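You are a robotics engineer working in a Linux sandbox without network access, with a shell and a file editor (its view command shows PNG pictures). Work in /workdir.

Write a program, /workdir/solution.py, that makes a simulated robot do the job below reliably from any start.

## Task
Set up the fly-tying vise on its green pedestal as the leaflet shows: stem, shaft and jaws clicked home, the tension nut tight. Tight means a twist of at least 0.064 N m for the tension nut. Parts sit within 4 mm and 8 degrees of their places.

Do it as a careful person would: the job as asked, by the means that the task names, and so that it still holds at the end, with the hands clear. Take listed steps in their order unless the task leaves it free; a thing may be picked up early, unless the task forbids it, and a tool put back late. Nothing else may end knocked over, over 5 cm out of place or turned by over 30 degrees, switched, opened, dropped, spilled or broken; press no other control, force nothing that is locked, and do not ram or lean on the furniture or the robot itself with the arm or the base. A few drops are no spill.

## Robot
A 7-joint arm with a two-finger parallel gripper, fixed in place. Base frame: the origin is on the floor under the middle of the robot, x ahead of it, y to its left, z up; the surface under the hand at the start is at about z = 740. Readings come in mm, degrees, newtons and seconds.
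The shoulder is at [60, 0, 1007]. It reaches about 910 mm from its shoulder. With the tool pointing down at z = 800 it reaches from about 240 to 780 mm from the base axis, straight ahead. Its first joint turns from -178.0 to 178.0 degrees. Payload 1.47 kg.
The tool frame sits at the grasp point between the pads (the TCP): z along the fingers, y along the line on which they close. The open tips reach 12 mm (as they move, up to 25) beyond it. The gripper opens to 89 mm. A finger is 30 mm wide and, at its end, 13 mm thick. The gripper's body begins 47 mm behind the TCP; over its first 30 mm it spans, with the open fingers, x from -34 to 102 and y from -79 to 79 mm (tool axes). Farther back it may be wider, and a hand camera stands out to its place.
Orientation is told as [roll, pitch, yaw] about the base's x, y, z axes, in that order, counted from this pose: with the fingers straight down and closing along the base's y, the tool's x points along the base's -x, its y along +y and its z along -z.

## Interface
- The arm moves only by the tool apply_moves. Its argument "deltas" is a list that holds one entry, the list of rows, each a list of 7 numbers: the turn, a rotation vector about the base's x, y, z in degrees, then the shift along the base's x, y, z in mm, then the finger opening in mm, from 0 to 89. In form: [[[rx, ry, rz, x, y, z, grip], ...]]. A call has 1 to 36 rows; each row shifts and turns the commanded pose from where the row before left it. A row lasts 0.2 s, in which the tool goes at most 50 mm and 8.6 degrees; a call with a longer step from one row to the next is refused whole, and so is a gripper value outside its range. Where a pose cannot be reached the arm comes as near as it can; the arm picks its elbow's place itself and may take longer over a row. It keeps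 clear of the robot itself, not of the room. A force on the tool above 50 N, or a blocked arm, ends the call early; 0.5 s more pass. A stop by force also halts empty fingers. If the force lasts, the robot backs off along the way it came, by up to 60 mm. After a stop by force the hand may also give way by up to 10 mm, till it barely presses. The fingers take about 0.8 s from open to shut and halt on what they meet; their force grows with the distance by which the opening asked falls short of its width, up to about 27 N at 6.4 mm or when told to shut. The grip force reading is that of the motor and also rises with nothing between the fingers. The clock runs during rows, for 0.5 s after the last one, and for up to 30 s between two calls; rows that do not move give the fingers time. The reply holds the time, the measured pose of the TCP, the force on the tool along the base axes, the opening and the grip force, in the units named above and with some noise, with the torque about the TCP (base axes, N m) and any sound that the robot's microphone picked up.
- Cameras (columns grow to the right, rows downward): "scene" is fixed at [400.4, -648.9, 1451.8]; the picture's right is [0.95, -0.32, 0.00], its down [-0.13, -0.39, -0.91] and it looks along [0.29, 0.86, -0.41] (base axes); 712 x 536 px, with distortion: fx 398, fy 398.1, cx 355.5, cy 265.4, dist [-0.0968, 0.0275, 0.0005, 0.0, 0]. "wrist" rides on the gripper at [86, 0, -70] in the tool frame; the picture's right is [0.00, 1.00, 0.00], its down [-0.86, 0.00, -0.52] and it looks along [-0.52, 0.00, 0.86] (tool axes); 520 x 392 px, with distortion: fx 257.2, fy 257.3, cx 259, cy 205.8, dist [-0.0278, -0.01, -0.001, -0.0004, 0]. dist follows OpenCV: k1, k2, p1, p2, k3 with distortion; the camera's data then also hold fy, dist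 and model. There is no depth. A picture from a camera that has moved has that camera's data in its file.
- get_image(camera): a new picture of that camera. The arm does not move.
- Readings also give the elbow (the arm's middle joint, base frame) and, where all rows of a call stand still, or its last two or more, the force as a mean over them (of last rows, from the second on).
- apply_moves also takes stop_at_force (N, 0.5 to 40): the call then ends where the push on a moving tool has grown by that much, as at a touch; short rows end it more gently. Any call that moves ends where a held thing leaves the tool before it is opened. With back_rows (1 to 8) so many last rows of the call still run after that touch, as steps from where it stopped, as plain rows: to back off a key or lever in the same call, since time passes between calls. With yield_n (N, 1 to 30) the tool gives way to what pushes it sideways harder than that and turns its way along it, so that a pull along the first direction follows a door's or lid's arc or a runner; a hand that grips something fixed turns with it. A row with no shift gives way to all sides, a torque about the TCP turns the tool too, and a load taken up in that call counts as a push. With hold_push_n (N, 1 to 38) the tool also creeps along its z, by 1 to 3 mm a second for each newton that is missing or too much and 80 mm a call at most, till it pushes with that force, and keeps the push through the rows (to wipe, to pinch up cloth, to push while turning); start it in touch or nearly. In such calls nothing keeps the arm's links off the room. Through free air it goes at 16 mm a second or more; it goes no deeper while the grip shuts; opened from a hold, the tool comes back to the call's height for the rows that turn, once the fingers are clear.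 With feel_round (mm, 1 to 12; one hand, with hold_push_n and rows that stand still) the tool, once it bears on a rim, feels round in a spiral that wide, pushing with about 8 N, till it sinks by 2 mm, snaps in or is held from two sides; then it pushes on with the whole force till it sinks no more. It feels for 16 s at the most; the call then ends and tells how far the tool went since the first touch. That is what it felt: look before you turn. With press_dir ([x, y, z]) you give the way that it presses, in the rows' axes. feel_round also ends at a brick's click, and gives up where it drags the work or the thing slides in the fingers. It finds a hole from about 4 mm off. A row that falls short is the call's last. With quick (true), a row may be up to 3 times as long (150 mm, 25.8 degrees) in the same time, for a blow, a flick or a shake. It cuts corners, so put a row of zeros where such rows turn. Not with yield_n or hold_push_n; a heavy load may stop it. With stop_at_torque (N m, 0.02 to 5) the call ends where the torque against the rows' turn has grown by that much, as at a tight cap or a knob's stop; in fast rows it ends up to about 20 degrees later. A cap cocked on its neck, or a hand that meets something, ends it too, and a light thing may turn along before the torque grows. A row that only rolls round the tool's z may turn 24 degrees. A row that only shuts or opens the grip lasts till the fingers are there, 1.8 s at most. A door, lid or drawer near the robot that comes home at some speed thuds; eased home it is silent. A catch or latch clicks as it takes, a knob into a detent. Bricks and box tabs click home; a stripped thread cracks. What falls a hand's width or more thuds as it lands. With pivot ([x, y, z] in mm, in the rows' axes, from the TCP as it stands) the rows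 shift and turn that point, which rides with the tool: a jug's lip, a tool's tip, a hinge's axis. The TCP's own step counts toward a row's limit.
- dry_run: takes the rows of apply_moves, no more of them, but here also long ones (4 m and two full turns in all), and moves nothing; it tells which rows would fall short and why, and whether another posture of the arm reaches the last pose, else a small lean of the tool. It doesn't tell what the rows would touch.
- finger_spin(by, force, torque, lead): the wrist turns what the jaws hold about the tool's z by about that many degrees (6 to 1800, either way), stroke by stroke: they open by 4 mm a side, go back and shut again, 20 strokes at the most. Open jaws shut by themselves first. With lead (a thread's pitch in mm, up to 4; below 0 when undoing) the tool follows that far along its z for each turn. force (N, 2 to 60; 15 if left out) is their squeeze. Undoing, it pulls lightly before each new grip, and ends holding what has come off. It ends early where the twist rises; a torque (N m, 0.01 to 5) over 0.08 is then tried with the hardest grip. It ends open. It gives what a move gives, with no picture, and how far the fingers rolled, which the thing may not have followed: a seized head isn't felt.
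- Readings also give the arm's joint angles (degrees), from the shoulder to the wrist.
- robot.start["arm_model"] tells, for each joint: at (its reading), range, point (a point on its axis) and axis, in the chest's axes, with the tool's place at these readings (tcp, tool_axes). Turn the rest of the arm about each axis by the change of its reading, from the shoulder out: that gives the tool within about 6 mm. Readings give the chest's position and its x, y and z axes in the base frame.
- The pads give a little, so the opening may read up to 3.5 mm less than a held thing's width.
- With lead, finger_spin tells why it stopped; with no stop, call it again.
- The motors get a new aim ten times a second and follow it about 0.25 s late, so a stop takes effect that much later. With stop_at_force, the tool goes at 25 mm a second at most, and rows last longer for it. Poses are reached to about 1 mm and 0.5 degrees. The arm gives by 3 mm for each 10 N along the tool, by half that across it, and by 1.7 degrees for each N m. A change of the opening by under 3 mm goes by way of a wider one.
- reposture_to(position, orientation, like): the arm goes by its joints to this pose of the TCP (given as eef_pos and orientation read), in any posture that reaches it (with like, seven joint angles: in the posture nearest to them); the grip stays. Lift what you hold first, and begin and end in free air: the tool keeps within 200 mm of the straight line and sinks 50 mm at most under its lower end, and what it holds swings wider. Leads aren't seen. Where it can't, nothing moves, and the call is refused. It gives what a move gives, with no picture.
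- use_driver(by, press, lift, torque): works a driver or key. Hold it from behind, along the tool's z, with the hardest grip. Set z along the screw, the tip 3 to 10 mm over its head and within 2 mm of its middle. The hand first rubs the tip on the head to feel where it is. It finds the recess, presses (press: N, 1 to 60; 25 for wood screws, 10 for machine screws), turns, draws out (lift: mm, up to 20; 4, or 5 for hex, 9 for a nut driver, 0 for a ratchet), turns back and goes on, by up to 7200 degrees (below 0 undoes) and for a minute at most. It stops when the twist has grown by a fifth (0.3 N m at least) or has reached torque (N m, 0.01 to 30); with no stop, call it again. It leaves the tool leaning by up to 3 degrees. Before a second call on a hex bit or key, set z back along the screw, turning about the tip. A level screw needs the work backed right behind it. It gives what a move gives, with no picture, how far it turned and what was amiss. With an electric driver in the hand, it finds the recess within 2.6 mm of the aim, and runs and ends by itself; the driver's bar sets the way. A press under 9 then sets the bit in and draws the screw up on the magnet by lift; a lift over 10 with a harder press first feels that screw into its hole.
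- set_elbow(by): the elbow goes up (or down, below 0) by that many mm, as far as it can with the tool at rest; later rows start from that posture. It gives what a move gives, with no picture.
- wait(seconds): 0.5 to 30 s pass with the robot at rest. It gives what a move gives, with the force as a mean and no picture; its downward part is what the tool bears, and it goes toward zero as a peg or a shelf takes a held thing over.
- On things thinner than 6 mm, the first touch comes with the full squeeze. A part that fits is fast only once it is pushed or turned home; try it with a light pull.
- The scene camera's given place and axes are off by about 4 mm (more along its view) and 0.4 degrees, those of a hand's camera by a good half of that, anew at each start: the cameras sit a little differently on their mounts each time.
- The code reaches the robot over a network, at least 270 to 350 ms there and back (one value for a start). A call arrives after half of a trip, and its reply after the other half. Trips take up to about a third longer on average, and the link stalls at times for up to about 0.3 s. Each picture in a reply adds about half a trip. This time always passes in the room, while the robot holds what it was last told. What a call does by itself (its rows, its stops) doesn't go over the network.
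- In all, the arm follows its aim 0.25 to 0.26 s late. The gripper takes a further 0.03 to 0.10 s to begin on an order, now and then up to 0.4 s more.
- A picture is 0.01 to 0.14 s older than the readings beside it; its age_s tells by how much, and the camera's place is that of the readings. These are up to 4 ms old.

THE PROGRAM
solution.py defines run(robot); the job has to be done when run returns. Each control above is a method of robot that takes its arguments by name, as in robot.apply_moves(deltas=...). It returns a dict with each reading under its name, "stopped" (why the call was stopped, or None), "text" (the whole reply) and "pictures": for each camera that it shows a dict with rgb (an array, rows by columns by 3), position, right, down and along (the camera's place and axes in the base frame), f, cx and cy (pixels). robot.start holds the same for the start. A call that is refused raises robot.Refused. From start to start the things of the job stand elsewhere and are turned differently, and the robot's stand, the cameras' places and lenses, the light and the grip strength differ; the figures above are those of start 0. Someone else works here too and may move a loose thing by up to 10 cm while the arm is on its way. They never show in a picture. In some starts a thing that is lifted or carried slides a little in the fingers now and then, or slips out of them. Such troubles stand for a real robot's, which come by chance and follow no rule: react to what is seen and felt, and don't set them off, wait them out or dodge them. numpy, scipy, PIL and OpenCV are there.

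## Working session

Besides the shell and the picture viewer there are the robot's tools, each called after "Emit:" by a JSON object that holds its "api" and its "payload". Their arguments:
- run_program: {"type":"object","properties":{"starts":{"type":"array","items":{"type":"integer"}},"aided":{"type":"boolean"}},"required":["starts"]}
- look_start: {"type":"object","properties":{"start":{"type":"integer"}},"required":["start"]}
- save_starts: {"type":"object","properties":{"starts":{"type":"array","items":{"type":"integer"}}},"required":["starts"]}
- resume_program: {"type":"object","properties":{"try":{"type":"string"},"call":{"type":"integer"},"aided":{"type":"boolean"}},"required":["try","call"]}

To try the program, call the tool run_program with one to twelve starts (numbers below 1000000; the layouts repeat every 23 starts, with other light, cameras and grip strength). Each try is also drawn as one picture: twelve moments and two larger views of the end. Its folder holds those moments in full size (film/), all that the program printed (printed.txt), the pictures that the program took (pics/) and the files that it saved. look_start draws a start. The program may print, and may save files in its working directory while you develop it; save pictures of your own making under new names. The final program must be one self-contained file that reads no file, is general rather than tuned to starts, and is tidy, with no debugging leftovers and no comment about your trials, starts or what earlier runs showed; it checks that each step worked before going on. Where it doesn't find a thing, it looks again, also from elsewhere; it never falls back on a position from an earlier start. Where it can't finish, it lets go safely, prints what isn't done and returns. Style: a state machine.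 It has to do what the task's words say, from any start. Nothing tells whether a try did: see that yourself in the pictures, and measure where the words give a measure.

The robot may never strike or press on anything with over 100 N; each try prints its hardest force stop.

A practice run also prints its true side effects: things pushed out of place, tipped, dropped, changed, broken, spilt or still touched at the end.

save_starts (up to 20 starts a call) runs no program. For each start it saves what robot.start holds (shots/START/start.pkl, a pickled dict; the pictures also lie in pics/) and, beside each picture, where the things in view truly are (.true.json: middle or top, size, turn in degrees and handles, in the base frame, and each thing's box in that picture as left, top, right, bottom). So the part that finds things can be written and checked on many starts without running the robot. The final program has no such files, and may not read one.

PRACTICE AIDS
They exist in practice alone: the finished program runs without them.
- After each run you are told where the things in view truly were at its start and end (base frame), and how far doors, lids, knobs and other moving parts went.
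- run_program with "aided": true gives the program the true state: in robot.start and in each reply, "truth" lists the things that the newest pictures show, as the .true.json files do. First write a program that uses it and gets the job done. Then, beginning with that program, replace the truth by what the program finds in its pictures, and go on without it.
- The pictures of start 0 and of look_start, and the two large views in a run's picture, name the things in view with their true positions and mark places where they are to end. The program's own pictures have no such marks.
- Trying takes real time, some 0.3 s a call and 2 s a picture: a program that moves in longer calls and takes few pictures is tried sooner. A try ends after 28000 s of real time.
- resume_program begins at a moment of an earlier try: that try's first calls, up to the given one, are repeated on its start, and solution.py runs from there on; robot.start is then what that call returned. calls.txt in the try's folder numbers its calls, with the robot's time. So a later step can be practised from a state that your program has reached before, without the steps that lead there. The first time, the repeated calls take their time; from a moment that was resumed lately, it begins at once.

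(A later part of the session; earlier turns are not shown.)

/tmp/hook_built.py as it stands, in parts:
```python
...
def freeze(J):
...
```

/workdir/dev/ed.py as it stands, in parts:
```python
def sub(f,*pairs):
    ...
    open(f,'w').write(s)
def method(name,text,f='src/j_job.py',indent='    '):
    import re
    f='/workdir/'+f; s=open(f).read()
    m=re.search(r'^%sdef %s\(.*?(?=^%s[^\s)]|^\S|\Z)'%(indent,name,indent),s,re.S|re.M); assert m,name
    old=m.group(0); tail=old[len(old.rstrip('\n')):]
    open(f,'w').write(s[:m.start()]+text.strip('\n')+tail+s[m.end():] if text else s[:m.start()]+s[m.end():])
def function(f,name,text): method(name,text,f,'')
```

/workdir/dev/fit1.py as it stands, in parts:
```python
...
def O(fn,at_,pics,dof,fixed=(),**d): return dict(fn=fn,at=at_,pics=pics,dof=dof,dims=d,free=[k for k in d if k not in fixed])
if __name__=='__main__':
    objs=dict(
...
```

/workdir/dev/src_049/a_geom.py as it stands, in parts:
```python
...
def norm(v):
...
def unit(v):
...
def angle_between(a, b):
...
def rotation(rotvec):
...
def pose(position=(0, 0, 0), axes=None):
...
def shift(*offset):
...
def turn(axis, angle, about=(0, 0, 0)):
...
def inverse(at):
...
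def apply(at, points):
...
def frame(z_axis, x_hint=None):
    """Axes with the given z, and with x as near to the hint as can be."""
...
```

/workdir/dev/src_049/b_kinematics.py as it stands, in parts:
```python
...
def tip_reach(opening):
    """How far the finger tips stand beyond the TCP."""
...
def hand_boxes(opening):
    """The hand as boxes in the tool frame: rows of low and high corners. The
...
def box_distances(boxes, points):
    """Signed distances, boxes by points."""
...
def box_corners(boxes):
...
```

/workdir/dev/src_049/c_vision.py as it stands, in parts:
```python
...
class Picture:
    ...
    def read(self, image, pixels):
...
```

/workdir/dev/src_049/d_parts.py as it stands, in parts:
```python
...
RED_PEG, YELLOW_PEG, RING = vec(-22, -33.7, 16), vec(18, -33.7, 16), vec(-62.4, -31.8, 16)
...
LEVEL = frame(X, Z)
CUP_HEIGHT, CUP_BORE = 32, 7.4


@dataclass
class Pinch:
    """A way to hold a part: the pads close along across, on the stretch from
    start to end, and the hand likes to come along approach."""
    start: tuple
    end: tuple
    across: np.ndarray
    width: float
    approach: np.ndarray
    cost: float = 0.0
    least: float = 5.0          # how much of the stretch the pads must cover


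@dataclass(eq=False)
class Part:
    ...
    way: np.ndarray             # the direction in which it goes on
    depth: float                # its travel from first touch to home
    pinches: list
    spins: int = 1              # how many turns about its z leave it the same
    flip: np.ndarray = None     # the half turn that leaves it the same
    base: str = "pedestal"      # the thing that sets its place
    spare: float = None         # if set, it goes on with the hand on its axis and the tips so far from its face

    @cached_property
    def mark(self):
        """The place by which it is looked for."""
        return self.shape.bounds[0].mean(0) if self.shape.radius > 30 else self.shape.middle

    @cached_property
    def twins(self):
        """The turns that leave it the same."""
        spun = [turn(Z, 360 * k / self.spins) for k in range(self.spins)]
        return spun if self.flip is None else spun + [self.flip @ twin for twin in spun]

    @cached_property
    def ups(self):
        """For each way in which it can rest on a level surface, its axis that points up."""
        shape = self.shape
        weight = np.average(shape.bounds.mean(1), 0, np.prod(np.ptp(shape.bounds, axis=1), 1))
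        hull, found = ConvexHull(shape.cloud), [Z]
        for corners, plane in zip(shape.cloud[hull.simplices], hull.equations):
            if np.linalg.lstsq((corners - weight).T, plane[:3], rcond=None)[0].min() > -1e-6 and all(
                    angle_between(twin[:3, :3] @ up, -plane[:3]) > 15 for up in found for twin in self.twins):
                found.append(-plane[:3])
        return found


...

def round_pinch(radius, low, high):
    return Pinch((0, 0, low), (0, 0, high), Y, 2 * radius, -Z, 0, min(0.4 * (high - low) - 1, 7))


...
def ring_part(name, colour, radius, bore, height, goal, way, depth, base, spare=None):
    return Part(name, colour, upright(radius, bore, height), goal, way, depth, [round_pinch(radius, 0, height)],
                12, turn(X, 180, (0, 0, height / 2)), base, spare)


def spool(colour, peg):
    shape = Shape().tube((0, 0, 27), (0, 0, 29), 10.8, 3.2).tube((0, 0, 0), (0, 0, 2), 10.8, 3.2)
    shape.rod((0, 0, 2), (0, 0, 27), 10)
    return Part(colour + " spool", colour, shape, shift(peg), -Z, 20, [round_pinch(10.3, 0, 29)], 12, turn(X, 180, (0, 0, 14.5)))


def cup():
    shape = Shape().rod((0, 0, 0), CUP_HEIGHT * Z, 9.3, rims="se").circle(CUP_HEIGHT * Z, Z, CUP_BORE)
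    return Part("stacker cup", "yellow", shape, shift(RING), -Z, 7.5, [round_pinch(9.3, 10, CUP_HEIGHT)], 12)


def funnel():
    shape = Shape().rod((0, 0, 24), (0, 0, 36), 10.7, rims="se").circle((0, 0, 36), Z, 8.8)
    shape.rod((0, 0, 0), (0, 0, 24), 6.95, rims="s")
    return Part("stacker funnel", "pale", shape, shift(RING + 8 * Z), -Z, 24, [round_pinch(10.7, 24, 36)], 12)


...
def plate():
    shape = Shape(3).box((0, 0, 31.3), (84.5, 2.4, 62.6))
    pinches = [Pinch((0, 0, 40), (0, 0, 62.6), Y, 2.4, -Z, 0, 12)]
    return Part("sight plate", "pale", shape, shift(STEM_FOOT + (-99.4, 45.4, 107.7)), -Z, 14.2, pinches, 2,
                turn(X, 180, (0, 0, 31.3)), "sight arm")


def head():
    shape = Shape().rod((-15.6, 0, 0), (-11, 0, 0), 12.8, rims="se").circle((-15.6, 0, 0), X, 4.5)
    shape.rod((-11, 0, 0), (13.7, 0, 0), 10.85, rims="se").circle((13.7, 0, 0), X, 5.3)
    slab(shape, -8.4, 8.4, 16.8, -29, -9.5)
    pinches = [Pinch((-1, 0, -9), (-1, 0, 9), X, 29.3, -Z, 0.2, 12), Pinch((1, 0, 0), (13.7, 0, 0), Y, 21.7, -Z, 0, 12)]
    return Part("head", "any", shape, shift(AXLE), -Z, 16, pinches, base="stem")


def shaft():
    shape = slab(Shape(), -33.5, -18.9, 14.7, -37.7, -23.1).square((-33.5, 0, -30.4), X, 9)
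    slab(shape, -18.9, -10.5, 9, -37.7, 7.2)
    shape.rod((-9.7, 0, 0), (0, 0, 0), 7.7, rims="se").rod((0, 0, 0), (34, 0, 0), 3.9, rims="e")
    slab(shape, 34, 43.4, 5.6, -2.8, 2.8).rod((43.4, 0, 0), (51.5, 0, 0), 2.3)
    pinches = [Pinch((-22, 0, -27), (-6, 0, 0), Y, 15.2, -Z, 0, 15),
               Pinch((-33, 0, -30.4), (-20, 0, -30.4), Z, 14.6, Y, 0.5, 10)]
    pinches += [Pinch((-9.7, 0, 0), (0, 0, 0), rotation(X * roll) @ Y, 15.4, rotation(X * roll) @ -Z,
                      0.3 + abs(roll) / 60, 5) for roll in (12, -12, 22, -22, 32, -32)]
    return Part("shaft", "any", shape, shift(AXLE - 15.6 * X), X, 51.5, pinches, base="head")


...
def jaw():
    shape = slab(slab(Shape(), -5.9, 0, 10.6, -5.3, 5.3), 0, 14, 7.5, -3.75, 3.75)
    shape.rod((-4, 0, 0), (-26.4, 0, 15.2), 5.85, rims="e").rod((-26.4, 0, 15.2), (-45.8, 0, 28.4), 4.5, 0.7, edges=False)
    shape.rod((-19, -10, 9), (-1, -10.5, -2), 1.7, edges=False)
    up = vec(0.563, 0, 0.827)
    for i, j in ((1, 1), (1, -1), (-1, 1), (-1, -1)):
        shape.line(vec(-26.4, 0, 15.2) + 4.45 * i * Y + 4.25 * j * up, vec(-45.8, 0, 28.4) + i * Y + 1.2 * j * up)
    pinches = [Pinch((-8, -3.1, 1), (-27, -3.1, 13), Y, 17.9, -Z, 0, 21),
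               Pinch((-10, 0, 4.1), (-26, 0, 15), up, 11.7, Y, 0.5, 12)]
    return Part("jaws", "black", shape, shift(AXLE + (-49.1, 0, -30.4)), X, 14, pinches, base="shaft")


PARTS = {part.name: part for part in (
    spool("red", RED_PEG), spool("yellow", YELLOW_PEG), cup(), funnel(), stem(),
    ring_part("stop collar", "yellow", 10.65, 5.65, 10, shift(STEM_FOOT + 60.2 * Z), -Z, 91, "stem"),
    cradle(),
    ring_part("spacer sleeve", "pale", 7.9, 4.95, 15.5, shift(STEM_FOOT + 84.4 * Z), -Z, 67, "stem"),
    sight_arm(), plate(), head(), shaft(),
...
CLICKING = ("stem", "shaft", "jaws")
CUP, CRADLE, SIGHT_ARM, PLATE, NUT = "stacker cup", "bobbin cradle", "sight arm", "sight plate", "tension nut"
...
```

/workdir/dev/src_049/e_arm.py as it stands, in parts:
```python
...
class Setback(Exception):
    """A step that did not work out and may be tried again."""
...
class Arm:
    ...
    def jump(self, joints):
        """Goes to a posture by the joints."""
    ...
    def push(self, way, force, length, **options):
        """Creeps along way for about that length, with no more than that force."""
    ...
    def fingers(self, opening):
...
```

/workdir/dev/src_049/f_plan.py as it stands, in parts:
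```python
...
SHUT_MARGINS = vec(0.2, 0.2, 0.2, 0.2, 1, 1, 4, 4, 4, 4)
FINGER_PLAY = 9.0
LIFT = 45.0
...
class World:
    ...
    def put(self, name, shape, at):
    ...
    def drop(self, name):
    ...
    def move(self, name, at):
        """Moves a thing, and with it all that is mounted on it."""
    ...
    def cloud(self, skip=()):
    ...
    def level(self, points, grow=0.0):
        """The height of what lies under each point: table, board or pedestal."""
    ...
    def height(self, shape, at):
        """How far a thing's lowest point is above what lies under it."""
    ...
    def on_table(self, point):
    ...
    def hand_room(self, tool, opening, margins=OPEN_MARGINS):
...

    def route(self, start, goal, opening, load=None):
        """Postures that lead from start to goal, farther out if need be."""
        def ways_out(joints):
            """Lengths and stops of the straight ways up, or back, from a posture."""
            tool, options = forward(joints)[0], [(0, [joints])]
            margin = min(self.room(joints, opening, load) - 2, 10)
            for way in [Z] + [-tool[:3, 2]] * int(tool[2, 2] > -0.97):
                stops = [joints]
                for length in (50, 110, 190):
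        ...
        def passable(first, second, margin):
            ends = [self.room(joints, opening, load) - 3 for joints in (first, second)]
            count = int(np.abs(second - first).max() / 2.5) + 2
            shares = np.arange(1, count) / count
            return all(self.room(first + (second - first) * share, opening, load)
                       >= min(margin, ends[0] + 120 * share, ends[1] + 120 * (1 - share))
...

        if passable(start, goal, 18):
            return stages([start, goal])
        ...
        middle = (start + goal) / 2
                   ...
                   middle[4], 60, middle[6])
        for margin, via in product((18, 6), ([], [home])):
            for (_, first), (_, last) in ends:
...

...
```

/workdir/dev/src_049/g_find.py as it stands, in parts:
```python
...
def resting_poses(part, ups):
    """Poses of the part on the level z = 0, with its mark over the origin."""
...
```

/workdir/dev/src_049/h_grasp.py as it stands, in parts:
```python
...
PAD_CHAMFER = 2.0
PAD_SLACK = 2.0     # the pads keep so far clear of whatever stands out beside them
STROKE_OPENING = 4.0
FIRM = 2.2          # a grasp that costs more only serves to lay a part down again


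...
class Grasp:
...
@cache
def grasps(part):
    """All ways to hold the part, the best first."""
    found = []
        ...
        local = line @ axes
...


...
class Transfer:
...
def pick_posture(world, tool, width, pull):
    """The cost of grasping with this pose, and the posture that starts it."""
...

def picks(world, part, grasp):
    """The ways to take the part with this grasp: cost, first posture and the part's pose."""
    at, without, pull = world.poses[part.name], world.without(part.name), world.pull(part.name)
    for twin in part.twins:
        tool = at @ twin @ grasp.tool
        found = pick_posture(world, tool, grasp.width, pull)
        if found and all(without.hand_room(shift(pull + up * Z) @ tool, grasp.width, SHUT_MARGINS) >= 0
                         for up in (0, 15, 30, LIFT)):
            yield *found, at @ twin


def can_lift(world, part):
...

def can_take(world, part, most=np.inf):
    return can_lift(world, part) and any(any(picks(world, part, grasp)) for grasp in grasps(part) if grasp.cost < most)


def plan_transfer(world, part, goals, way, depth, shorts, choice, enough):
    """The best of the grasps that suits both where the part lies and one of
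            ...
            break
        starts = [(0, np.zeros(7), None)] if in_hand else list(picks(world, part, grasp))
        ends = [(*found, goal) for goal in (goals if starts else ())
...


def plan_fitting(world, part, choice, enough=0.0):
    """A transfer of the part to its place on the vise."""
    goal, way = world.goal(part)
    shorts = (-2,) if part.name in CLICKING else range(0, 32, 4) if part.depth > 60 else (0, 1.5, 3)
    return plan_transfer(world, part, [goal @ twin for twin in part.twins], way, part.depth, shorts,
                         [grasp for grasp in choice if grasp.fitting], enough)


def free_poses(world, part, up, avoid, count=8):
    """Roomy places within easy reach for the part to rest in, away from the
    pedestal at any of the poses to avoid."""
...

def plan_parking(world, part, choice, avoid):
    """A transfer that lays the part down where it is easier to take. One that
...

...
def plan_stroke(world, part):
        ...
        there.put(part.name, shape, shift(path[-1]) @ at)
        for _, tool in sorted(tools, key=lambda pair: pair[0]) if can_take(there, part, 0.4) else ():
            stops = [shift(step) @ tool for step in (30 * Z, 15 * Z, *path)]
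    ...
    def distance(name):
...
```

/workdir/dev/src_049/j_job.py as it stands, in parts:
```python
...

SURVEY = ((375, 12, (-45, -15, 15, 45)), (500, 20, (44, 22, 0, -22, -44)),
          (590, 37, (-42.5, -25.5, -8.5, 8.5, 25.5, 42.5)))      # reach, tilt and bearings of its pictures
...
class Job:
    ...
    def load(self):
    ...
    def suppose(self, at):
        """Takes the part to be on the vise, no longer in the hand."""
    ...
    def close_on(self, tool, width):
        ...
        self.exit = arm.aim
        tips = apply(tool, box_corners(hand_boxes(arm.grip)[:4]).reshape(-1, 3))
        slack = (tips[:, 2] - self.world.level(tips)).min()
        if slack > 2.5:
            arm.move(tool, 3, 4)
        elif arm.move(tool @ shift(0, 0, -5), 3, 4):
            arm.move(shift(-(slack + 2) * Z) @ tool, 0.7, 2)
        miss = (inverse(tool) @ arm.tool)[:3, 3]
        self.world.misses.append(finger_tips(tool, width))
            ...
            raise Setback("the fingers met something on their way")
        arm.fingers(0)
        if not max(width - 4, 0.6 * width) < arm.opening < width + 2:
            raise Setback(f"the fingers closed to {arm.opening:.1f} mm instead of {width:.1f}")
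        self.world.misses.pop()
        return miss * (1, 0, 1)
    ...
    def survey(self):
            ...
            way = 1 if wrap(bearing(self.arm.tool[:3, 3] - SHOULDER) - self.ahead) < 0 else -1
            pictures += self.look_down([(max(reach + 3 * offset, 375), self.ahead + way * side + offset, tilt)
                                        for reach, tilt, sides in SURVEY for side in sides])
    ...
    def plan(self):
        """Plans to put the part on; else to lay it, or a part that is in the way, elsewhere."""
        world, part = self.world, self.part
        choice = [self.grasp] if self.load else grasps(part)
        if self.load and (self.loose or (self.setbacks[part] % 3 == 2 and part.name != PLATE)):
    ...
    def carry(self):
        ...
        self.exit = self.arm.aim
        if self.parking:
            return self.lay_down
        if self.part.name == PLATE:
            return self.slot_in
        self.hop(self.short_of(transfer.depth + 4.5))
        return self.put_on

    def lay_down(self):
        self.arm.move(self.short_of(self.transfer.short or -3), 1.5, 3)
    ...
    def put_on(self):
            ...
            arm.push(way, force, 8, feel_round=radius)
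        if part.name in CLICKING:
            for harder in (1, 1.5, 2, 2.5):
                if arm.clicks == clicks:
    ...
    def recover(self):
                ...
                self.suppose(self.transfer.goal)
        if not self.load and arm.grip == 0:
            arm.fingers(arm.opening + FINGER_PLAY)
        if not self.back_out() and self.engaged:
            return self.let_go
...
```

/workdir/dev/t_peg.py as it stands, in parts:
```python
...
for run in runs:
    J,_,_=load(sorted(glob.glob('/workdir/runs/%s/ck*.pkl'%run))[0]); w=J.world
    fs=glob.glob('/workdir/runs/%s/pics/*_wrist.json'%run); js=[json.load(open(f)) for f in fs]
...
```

```bash
cd /workdir/dev; python - <<'E'
from ed import *
sub('src/d_parts.py',
'''    least: float = 5.0          # how much of the stretch the pads must cover
''','''    least: float = 5.0          # how much of the stretch the pads must cover
    sink: float = -1.2          # how far the tips like to go beyond the stretch
''',
'''CUP_HEIGHT, CUP_BORE = 32, 7.4
''','''CUP_HEIGHT, CUP_BORE = 32, 7.4
FIRM = 2.2      # a grasp that costs more only serves to lay a part down again
''',
'''    @cached_property
    def ups(self):
        """For each way in which it can rest on a level surface, its axis that points up."""
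        shape = self.shape
        weight = np.average(shape.bounds.mean(1), 0, np.prod(np.ptp(shape.bounds, axis=1), 1))
        hull, found = ConvexHull(shape.cloud), [Z]
        for corners, plane in zip(shape.cloud[hull.simplices], hull.equations):
            if np.linalg.lstsq((corners - weight).T, plane[:3], rcond=None)[0].min() > -1e-6 and all(
                    angle_between(twin[:3, :3] @ up, -plane[:3]) > 15 for up in found for twin in self.twins):
                found.append(-plane[:3])
        return found
''','''    @cached_property
    def weight(self):
        """Its centre of gravity."""
        return np.average(self.shape.bounds.mean(1), 0, np.prod(np.ptp(self.shape.bounds, axis=1), 1))

    def loft(self, up):
        """How high its centre of gravity is when it touches a level surface that way up."""
        return ((self.weight - self.shape.cloud) @ up).max()

    @cached_property
    def ups(self):
        """For each way in which it can rest on a level surface, its axis that points up; the most upright first."""
        hull, found = ConvexHull(self.shape.cloud), [Z]
        for corners, plane in zip(self.shape.cloud[hull.simplices], hull.equations):
            if np.linalg.lstsq((corners - self.weight).T, plane[:3], rcond=None)[0].min() > -1e-6 and all(
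                    angle_between(twin[:3, :3] @ up, -plane[:3]) > 15 for up in found for twin in self.twins):
                found.append(-plane[:3])
        return [Z] + sorted(found[1:], key=lambda up: -up[2] - self.loft(up) / 1000)
''',
'''def round_pinch(radius, low, high):
    return Pinch((0, 0, low), (0, 0, high), Y, 2 * radius, -Z, 0, min(0.4 * (high - low) - 1, 7))
''','''def round_pinches(radius, low, height, sink=-1.2):
    """Across a round part from low up, and between its ends."""
    return [Pinch((0, 0, low), (0, 0, height), Y, 2 * radius, -Z, 0, min(0.4 * (height - low) - 1, 7), sink),
            Pinch((-6, 0, height / 2), (6, 0, height / 2), Z, height, -X, FIRM)]
''',
'[round_pinch(radius, 0, height)],','round_pinches(radius, 0, height),',
'''    return Part(colour + " spool", colour, shape, shift(peg), -Z, 20, [round_pinch(10.3, 0, 29)], 12, turn(X, 180, (0, 0, 14.5)))''',
'''    return Part(colour + " spool", colour, shape, shift(peg), -Z, 20, round_pinches(10.3, 0, 29), 12,
                turn(X, 180, (0, 0, 14.5)))''',
'[round_pinch(9.3, 10, CUP_HEIGHT)]','round_pinches(9.3, 10, CUP_HEIGHT)',
'''    return Part("stacker funnel", "pale", shape, shift(RING + 8 * Z), -Z, 24, [round_pinch(10.7, 24, 36)], 12)''',
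'''    pinches = round_pinches(10.7, 24, 36, 6) + [Pinch((0, 0, 0), (0, 0, 22), Y, 13.9, Z, FIRM, 10)]
    return Part("stacker funnel", "pale", shape, shift(RING + 8 * Z), -Z, 24, pinches, 12)''',
'''    pinches = [Pinch((0, 0, 40), (0, 0, 62.6), Y, 2.4, -Z, 0, 12)]
''','''    pinches = [Pinch((0, 0, 40), (0, 0, 62.6), Y, 2.4, -Z, 0, 12),
               Pinch((22, 0, 42), (38, 0, 58), Y, 2.4, unit(-X - Z), 1, 15, 2),
               Pinch((24, -1.7, 31.3), (42, -1.7, 31.3), Z, 62.6, Y, FIRM, 17),
               Pinch((-9, -1.7, 31.3), (9, -1.7, 31.3), Z, 62.6, Y, FIRM, 17),
               Pinch((0, -1.7, 22), (0, -1.7, 40), X, 84.5, Y, FIRM + 0.5, 17)]
''',
'''    pinches = [Pinch((-1, 0, -9), (-1, 0, 9), X, 29.3, -Z, 0.2, 12), Pinch((1, 0, 0), (13.7, 0, 0), Y, 21.7, -Z, 0, 12)]
''','''    pinches = [Pinch((-1, 0, -9), (-1, 0, 9), X, 29.3, -Z, 0.2, 12),
               Pinch((1, 0, 0), (13.7, 0, 0), Y, 21.7, -Z, 0, 12, 12),
               Pinch((0, 0, -29), (0, 0, -14), X, 16.8, Z, FIRM, 8), Pinch((0, 0, -29), (0, 0, -14), Y, 16.8, Z, FIRM, 8)]
''',
'''               Pinch((-33, 0, -30.4), (-20, 0, -30.4), Z, 14.6, Y, 0.5, 10)]
''','''               Pinch((-33, 0, -30.4), (-20, 0, -30.4), Z, 14.6, Y, 0.5, 10),
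               Pinch((-22, 0, -37), (-22, 0, -24), X, 23, Y, FIRM, 8)]
''',
'''               Pinch((-10, 0, 4.1), (-26, 0, 15), up, 11.7, Y, 0.5, 12)]
''','''               Pinch((-10, -3.1, 4.1), (-19, -3.1, 10.2), Y, 17.9, -Z, 0.8, 6, 4),
               Pinch((-10, 0, 4.1), (-26, 0, 15), up, 11.7, Y, 0.5, 12)]
''')
sub('src/h_grasp.py','''FIRM = 2.2          # a grasp that costs more only serves to lay a part down again
''','')
s=open('/workdir/src/h_grasp.py').read()
a,b=s.index('@cache\ndef grasps'),s.index('@dataclass\nclass Transfer')
s=s[:a]+'''def make_grasps(part, sinks):
    """Ways to hold the part. For the hand's axes and the corners of its tips at the end
    of a pinch's stretch, sinks gives the lengths by which they go beyond that."""
    leans = (0, 5, 10, 17, 25, 33, 45, 60, 75, 90, 120, 150)
    for pinch, lean in product(part.pinches, {sign * lean for lean in leans for sign in (1, -1)} | {180}):
        line = np.linspace(pinch.start, pinch.end, 41)
        length, tip = norm(line[-1] - line[0]), tip_reach(pinch.width)
        boxes, margins = hand_boxes(pinch.width + 2.8), SHUT_MARGINS[:, None]
        boxes[:4, :, 0] += (-PAD_SLACK, PAD_SLACK)
        approach = rotation(pinch.across * lean) @ pinch.approach
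        axes = frame(approach, np.cross(pinch.across, approach))
        local = line @ axes
        for aside in (0, 5, -5, 9, -9, 12, -12, 14, -14):
            flush = pose(axes @ (local[20, 0] - aside, local[20, 1], local[:, 2].max() - tip), axes)
            for sink in sinks(axes, apply(flush, [(x, y * (pinch.width / 2 + 10.5), tip) for x in (-15, 15) for y in (-1, 1)])):
                behind_tip = local[:, 2].max() + sink - local[:, 2]
                off_middle = np.abs(local[:, 0] - local[20, 0] + aside)[(behind_tip > PAD_CHAMFER) & (behind_tip < 38)]
                held, tool = length * (off_middle < 14.5).sum() / len(line), flush @ shift(0, 0, sink)
                if held < pinch.least or off_middle.min() > 10 or (
                        box_distances(boxes, apply(inverse(tool), part.shape.cloud)) < margins).any():
                    continue
                cost = (pinch.cost + abs(lean) / 60 + abs(aside) / 30 + abs(sink - pinch.sink) / 40
                        + 1.5 * max(0, 1 - held / min(length - 3.2, 16)))
                fitting = cost < FIRM if part.spare is None else (pinch.cost, lean % 180, aside, -sink) == (0, 0, 0, part.spare)
                for half in (0, 180)[:1 + part.spins % 2]:
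                    yield Grasp(tool @ turn(Z, half), pinch.width, cost, fitting)


@cache
def grasps(part):
    """The part's grasps, the best first."""
    return sorted(make_grasps(part, lambda *_: (12, 6, 2, -0.3, -1.2, -3, -6, -10)), key=lambda grasp: grasp.cost)


def choices(world, part):
    """The part's grasps, and those in which the tips just clear what it now rests on."""
    at = world.poses[part.name]
    floor = apply(at, part.shape.cloud)[:, 2].min() + 0.6
    planes = np.array([(at @ twin)[2] for twin in part.twins])

    def sinks(axes, tips):
        near = planes[(planes[:, :3] @ axes[:, 2] < -0.3) & (np.abs(planes[:, :3] @ axes[:, 1]) < 0.2)]
        lengths = (floor - (tips @ near[:, :3].T + near[:, 3]).min(0, initial=np.inf)) / (near[:, :3] @ axes[:, 2])
        return {length for length in lengths.round(1) if -10 < length < 12}

    if (part, "choices") not in world.cache:
        world.cache[part, "choices"] = sorted([*grasps(part), *make_grasps(part, sinks)], key=lambda grasp: grasp.cost)
    return world.cache[part, "choices"]


'''+s[b:]
open('/workdir/src/h_grasp.py','w').write(s)
function('src/h_grasp.py','picks','''
def picks(world, part, grasp):
    """The ways to take the part with this grasp: cost, first posture and the part's pose."""
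    if grasp not in world.cache:
        at, without, pull = world.poses[part.name], world.without(part.name), world.pull(part.name)
        world.cache[grasp] = [(*found, at @ twin) for twin in part.twins for tool in [at @ twin @ grasp.tool]
                              if (found := pick_posture(world, tool, grasp.width, pull)) and all(
                                  without.hand_room(shift(pull + up * Z) @ tool, grasp.width, SHUT_MARGINS) >= 0
                                  for up in (0, 15, 30, LIFT))]
    return world.cache[grasp]
''')
function('src/h_grasp.py','can_take','''
def can_take(world, part, most=np.inf):
    return can_lift(world, part) and any(picks(world, part, grasp) for grasp in choices(world, part) if grasp.cost < most)
''')
sub('src/h_grasp.py','else list(picks(world, part, grasp))','else picks(world, part, grasp)',
'can_take(there, part, 0.4)','can_take(there, part, 0.4 + FIRM * (part.name == PLATE))')
function('src/h_grasp.py','plan_fitting','''
def plan_fitting(world, part, choice, enough=0.0):
    """A transfer of the part to its place on the vise. One that clicks is let go short of it only as a last resort."""
    goal, way = world.goal(part)
    goals, choice = [goal @ twin for twin in part.twins], [grasp for grasp in choice if grasp.fitting]
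    for shorts in ((-2,), (3, 6)) if part.name in CLICKING else [range(0, 32, 4) if part.depth > 60 else (0, 1.5, 3)]:
        if transfer := plan_transfer(world, part, goals, way, part.depth, shorts, choice, enough):
            return transfer
    return None
''')
function('src/h_grasp.py','plan_parking','''
def releases(part, up, now):
    """The ways up from which the part settles to up: that itself, then tilted more and more toward now."""
    up = max((twin[:3, :3] @ up for twin in part.twins), key=lambda each: each @ now)
    if angle_between(up, now) < 25:
        return [up]
    arc = [rotation(unit(np.cross(up, now)) * angle) @ up for angle in range(0, 100, 10)]
    tipping = next((k for k in range(1, 9) if part.loft(arc[k + 1]) < part.loft(arc[k])), 9)
    return arc[:max(tipping - 1, 1):2]


def plan_parking(world, part, choice, avoid):
    """A transfer that lays the part down in the open, as upright as can be. One
    that is in the hand is laid down any way up if need be."""
    now = world.poses[part.name][2, :3] if part.name in world.poses else -choice[0].tool[:3, 2]
    ups = [each for up in part.ups[part.name in CLICKING:] for each in releases(part, up, now)] + [now]
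    for up in ups:
        rests = [at @ twin for at in free_poses(world, part, up, avoid, 3 if part.spins > 4 else 8)
                 for twin in part.twins]
        shorts = (0, 1.5) if np.ptp(part.shape.cloud @ up) > 14 else (0, 2, 4, 7)
        transfer = plan_transfer(world, part, rests, -Z, 0, range(0, 21, 3) if up is now else shorts, choice, 2)
        if transfer:
            return transfer
    return None
''')
sub('src/j_job.py','''choice = [self.grasp] if self.load else grasps(part)''','''choice = [self.grasp] if self.load else choices(world, part)''',
'''        if part.name in CLICKING:
            for harder''','''        if part.name in CLICKING and not self.transfer.short:
            for harder''',
'''SURVEY = ((375, 12, ''','''SURVEY = ((420, 6, ''','max(reach + 3 * offset, 375)','max(reach + 3 * offset, 420)',
'''        tips = apply(tool, box_corners(hand_boxes(arm.grip)[:4]).reshape(-1, 3))
        slack = (tips[:, 2] - self.world.level(tips)).min()
        if slack > 2.5:
            arm.move(tool, 3, 4)
        elif arm.move(tool @ shift(0, 0, -5), 3, 4):
            arm.move(shift(-(slack + 2) * Z) @ tool, 0.7, 2)
''','''        slacks = [(tips[:, 2] - self.world.level(tips)).min() for opening in (arm.grip, width)
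                  for tips in [apply(tool, box_corners(hand_boxes(opening)[:4]).reshape(-1, 3))]]
        if min(slacks) > 2.5:
            arm.move(tool, 3, 4)
        elif arm.move(tool @ shift(0, 0, -5), 3, 4):
            arm.move(shift(-(slacks[0] + 2) * Z) @ tool, 0.7, 2)
''',
'''        arm.fingers(0)
        if not max(width - 4, 0.6 * width) < arm.opening < width + 2:
            raise Setback(f"the fingers closed to {arm.opening:.1f} mm instead of {width:.1f}")
''','''        for opening in (width - 7, 0) if width > 40 else (0,):      # empty fingers would dig into the table
            arm.fingers(opening)
            if not max(width - 4, 0.6 * width) < arm.opening < width + 2:
                raise Setback(f"the fingers closed to {arm.opening:.1f} mm instead of {width:.1f}")
''',
'''        if not self.load and arm.grip == 0:
            arm.fingers(arm.opening + FINGER_PLAY)
''','''        if not self.load and self.exit is not None or arm.grip == 0:
            pass
''' if 0 else '''        if not self.load and (arm.grip == 0 or arm.grip < arm.opening - 2):
            arm.fingers(arm.opening + FINGER_PLAY)
''',
'''        if self.parking:
            world.put(part.name, part.shape, self.transfer.goal)
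            self.held, self.to_park = None, [name for name in self.to_park if name != part.name]
        else:
            if part.name not in CLICKING:
                arm.push(self.transfer.way, 1, 0)
            self.suppose(arm.tool @ self.held)
''','''        if part.name not in CLICKING and not (self.parking and self.transfer.short):
            arm.push(self.transfer.way, 1, 0)
        if self.parking:
            world.put(part.name, part.shape, self.transfer.goal)
            self.held, self.to_park = None, [name for name in self.to_park if name != part.name]
        else:
            self.suppose(arm.tool @ self.held)
''')
method('travel','''
    def travel(self, joints, direct=True):
        """Goes to a posture; where the arm refuses the direct way, by a higher one."""
        for stage in self.world.route(self.arm.joints, joints, self.arm.opening, self.load, direct):
            try:
                self.arm.jump(stage)
            except NoWay:
                if not direct:
                    raise
                return self.travel(joints, False)
            self.exit = None
''')
sub('src/f_plan.py','def route(self, start, goal, opening, load=None):','def route(self, start, goal, opening, load=None, direct=True):',
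'        if passable(start, goal, 18):','        if direct and passable(start, goal, 18):',
'product((18, 6), ([], [home])):','product((18, 6), [[]] * direct + [[home]]):')
E
cat > t_mc.py <<'E'
"""t_mc.py N part.. : simulated drops in the worlds of real runs; F fit, f short fit, P park, S stroke, B blocker, ! setback"""
exec(open('q.py').read())
import pickle
RUNS=['047_start9','047_start13','047_start14','047_start15','047_start16','047_start17','048_start19','048_start20','048_start21','048_start22']
def world_for(run,name):
    k=list(PARTS).index(name); best=None
    for f in sorted(glob.glob('/workdir/runs/%s/ck*.pkl'%run)):
        z=pickle.load(open(f,'rb'))
        if len(z[1]['mounted'])==k and name in z[1]['poses']: best=f
    return load(best)[0] if best else None
def settle(w,p,at):
    now=at[2,:3]; ups=[t[:3,:3]@u for u in p.ups[p.name in CLICKING:] for t in p.twins]
    def ok(u):
        a=angle_between(u,now); arc=[rotation(unit(np.cross(u,now))*x)@u for x in np.linspace(0,a,6)]; h=[p.loft(x) for x in arc]
        return (a>12 and min(np.diff(h))<-.05,a)
    u=min(ups,key=ok); 
    if angle_between(u,now)>3:
        c=apply(at,p.shape.middle); at=turn(np.cross(at[:3,:3]@u,Z),angle_between(u,now),c)@at
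    at=shift(-w.height(p.shape,at)*Z)@at
    return pose(at[:3,3],frame(at[:3,2],Z)) if p.spins>4 and abs(at[2,2])<.9999 else at
def free(w,p,at):
    cl=apply(at,p.shape.cloud); lv=w.level(cl,0)
    if np.ptp(lv)>0 or not w.on_table(apply(at,p.shape.middle)): return False
    return all(s.distance(apply(inverse(w.poses[n]),cl+.3*Z)).min()>0 for n,s in w.shapes.items()) and (p.shape.distance(apply(inverse(at),w.cloud())).min()>0)
def simulate(J,p,steps=6):
    w=J.world; res=''; J.turned=True; J.to_park=[]; J.unchecked=None
    for i in range(steps):
        J.parking=bool(J.to_park); J.part=q=PARTS[J.to_park[0]] if J.parking else p
        try: st=J.plan()
        except Setback as e: return res+'!'+str(e)[4:12]
        if st==J.take and not J.parking: return res+('f' if J.transfer.short and p.name in CLICKING else 'F')
        if st==J.take: res+='P'; w.drop(q.name); w.put(q.name,q.shape,settle(w,q,J.transfer.goal)); J.to_park=[n for n in J.to_park if n!=q.name]
        elif st==J.slide: res+='S'; w.move(q.name,shift(J.stroke[2])@w.poses[q.name])
        else: res+='B'
    return res+'?'
if __name__=='__main__':
  N=int(sys.argv[1]); rng=np.random.default_rng(1)
  for name in sys.argv[2:] or PARTS:
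    name,_,only=name.partition(':'); p=PARTS[name]
    for k,up in enumerate(p.ups):
        if k==0 and name in CLICKING or only and str(k) not in only: continue
        row=[]; t=time.time()
        while len(row)<N:
            run=RUNS[rng.integers(len(RUNS))]; J=world_for(run,name)
            if not J: continue
            w=J.world; a=apply(w.poses[name],p.shape.middle); b=w.goal(p)[0][:3,3]; w.drop(name)
            for _ in range(200):
                c=a+(b-a)*max(rng.uniform(-.4,1),0)+rng.normal(size=3)*40; c[2]=w.level(c[None])[0]
                at=settle(w,p,shift(c)@turn(Z,rng.uniform(0,360))@resting_poses(p,[up])[0])
                if free(w,p,at): break
            else: continue
            w.put(name,p.shape,at); z=pickle.dumps(freeze(J)); r=simulate(J,p); row.append(r)
            if r[-1] not in 'Ff': open('/tmp/mc_%s_%d_%d.pkl'%(name.replace(' ','_'),k,len(row)),'wb').write(z)
        print(name,k,up.round(1),*row,'(%.0fs)'%(time.time()-t),flush=True)
E
export OMP_NUM_THREADS=1; (timeout 550 python t_mc.py 4 "sight plate" jaws:12 head > /tmp/a.txt 2>&1 &  timeout 550 python t_mc.py 4 "stacker funnel" "stacker cup" "red spool" washer "tension nut" > /tmp/b.txt 2>&1; wait); cat /tmp/a.txt /tmp/b.txt
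```

```text
sight plate 0 [0. 0. 1.] F F F F (8s)
sight plate 1 [-1.  0.  0.] F F F F (5s)
sight plate 2 [-0.  1. -0.] PPPPPP? PPPPPP? PPPPPP? PPPPPP? (105s)
jaws 1 [0.6 0.1 0.8] !hand has PPPPPP? PPPPPP? PPPPPP? (49s)
jaws 2 [0.6 0.3 0.7] !hand has !hand has !hand has !hand has (3s)
head 0 [0. 0. 1.] F F F F (4s)
head 1 [-0.1 -1.   0.1] PF F F PF (11s)
head 2 [-0.1  1.   0.1] PPF PF PPF !hand has (28s)
head 3 [-1. -0.  0.] PPPPPP? !hand has PPPPPP? PPPPPP? (137s)
head 4 [ 1.  0. -0.] BPPF F F F (24s)
head 5 [-0.1  0.2 -1. ] PF PF PF PF (99s)
stacker funnel 0 [0. 0. 1.] F F F F (7s)
stacker funnel 1 [-1.   0.2  0.2] F PF F F (66s)
```

```bash
cd /workdir; ls; ls dev dev/src; wc -l dev/src/*.py; cat dev/res.sh; cat dev/build.py; cat dev/t_mc.py
```

```text
dev
pics
runs
shots
solution.py
src
start0
dev:
base.py
build.py
cal1.npy
dbg.py
dimfit.py
ed.py
fit1.py
fit2.py
fit3.py
fit4.pkl
fit4.py
fit5.py
hook.py
kin.py
leaf.py
lg.sh
lib.py
m_scene0.png
m_scene1.png
m_wrist0.png
m_wrist1.png
mont.py
mont2.py
noise.py
orth.py
q.py
rec.py
res.sh
s.sh
sheet.py
showsurvey.py
src_049
src_old
st.py
st2.py
sv.py
t_a.py
t_b.py
t_board.py
t_c.py
t_d.py
t_dbg.py
t_fix.py
t_g.py
t_green.py
t_ik.py
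t_jaw.py
t_l.py
t_m.py
t_mc.py
t_mount.py
t_peg.py
t_plan.py
t_r.py
t_rest.py
t_sim.py
t_x.py
t_y.py
tab.py
top.py
truth.py
v.png
v.sh
v2.png
wl.py
worlds
x_drop.py
x_job.py
x_mast.py
x_rep.py
x_run.py
x_survey.py
x_w1.py
#!/bin/sh
# res.sh [checkpoint [stop]] : dev build
cd /workdir/dev; sed "s|^RESUME=None; STOP=None|RESUME=$( [ -n "$1" ] && [ "$1" != - ] && echo "'/workdir/runs/$1.pkl'" || echo None); STOP=$( [ -n "$2" ] && echo "'$2'" || echo None)|" hook.py > /tmp/hook_built.py; python build.py /tmp/hook_built.py; grep "^RESUME" ../solution.py
"""build.py [extra files...] : concatenates src/*.py (+ extras) into solution.py"""
import sys,glob
def source(extra=()):
    return '\n\n'.join(open(f).read().rstrip('\n')+'\n' for f in sorted(glob.glob('/workdir/src/*.py'))+list(extra))
def load(g):
    for f in sorted(glob.glob('/workdir/src/*.py')): exec(compile(open(f).read(),f,'exec'),g)
if __name__=='__main__':
    open('/workdir/solution.py','w').write(source(sys.argv[1:]))
"""t_mc.py N part.. : simulated drops in the worlds of real runs; F fit, f short fit, P park, S stroke, B blocker, ! setback"""
exec(open('q.py').read())
import pickle
RUNS=['047_start9','047_start13','047_start14','047_start15','047_start16','047_start17','048_start19','048_start20','048_start21','048_start22']
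def world_for(run,name):
    k=list(PARTS).index(name); best=None
    for f in sorted(glob.glob('/workdir/runs/%s/ck*.pkl'%run)):
        z=pickle.load(open(f,'rb'))
        if len(z[1]['mounted'])==k and name in z[1]['poses']: best=f
    return load(best)[0] if best else None
def settle(w,p,at):
    now=at[2,:3]; ups=[t[:3,:3]@u for u in p.ups[p.name in CLICKING:] for t in p.twins]
    def ok(u):
        a=angle_between(u,now); arc=[rotation(unit(np.cross(u,now))*x)@u for x in np.linspace(0,a,6)]; h=[p.loft(x) for x in arc]
        return (a>12 and min(np.diff(h))<-.05,a)
    u=min(ups,key=ok); 
    if angle_between(u,now)>3:
        c=apply(at,p.shape.middle); at=turn(np.cross(at[:3,:3]@u,Z),angle_between(u,now),c)@at
    at=shift(-w.height(p.shape,at)*Z)@at
    return pose(at[:3,3],frame(at[:3,2],Z)) if p.spins>4 and abs(at[2,2])<.9999 else at
def free(w,p,at):
    cl=apply(at,p.shape.cloud); lv=w.level(cl,0)
    if np.ptp(lv)>0 or not w.on_table(apply(at,p.shape.middle)): return False
    return all(s.distance(apply(inverse(w.poses[n]),cl+.3*Z)).min()>0 for n,s in w.shapes.items()) and (p.shape.distance(apply(inverse(at),w.cloud())).min()>0)
def simulate(J,p,steps=6):
    w=J.world; res=''; J.turned=True; J.to_park=[]; J.unchecked=None
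    for i in range(steps):
        J.parking=bool(J.to_park); J.part=q=PARTS[J.to_park[0]] if J.parking else p
        try: st=J.plan()
        except Setback as e: return res+'!'+str(e)[4:12]
        if st==J.take and not J.parking: return res+('f' if J.transfer.short and p.name in CLICKING else 'F')
        if st==J.take: res+='P'; w.drop(q.name); w.put(q.name,q.shape,settle(w,q,J.transfer.goal)); J.to_park=[n for n in J.to_park if n!=q.name]
        elif st==J.slide: res+='S'; w.move(q.name,shift(J.stroke[2])@w.poses[q.name])
        else: res+='B'
    return res+'?'
if __name__=='__main__':
  N=int(sys.argv[1]); rng=np.random.default_rng(1)
  for name in sys.argv[2:] or PARTS:
    name,_,only=name.partition(':'); p=PARTS[name]
    for k,up in enumerate(p.ups):
        if k==0 and name in CLICKING or only and str(k) not in only: continue
        row=[]; t=time.time()
        while len(row)<N:
            run=RUNS[rng.integers(len(RUNS))]; J=world_for(run,name)
            if not J: continue
            w=J.world; a=apply(w.poses[name],p.shape.middle); b=w.goal(p)[0][:3,3]; w.drop(name)
            for _ in range(200):
                c=a+(b-a)*max(rng.uniform(-.4,1),0)+rng.normal(size=3)*40; c[2]=w.level(c[None])[0]
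                at=settle(w,p,shift(c)@turn(Z,rng.uniform(0,360))@resting_poses(p,[up])[0])
                if free(w,p,at): break
            else: continue
            w.put(name,p.shape,at); z=pickle.dumps(freeze(J)); r=simulate(J,p); row.append(r)
            if r[-1] not in 'Ff': open('/tmp/mc_%s_%d_%d.pkl'%(name.replace(' ','_'),k,len(row)),'wb').write(z)
        print(name,k,up.round(1),*row,'(%.0fs)'%(time.time()-t),flush=True)ls: cannot access 'dev/src': No such file or directory
wc: 'dev/src/*.py': No such file or directory
```

```bash
cd /workdir/dev; cat src/h_grasp.py
```

```text
cat: src/h_grasp.py: No such file or directory
```

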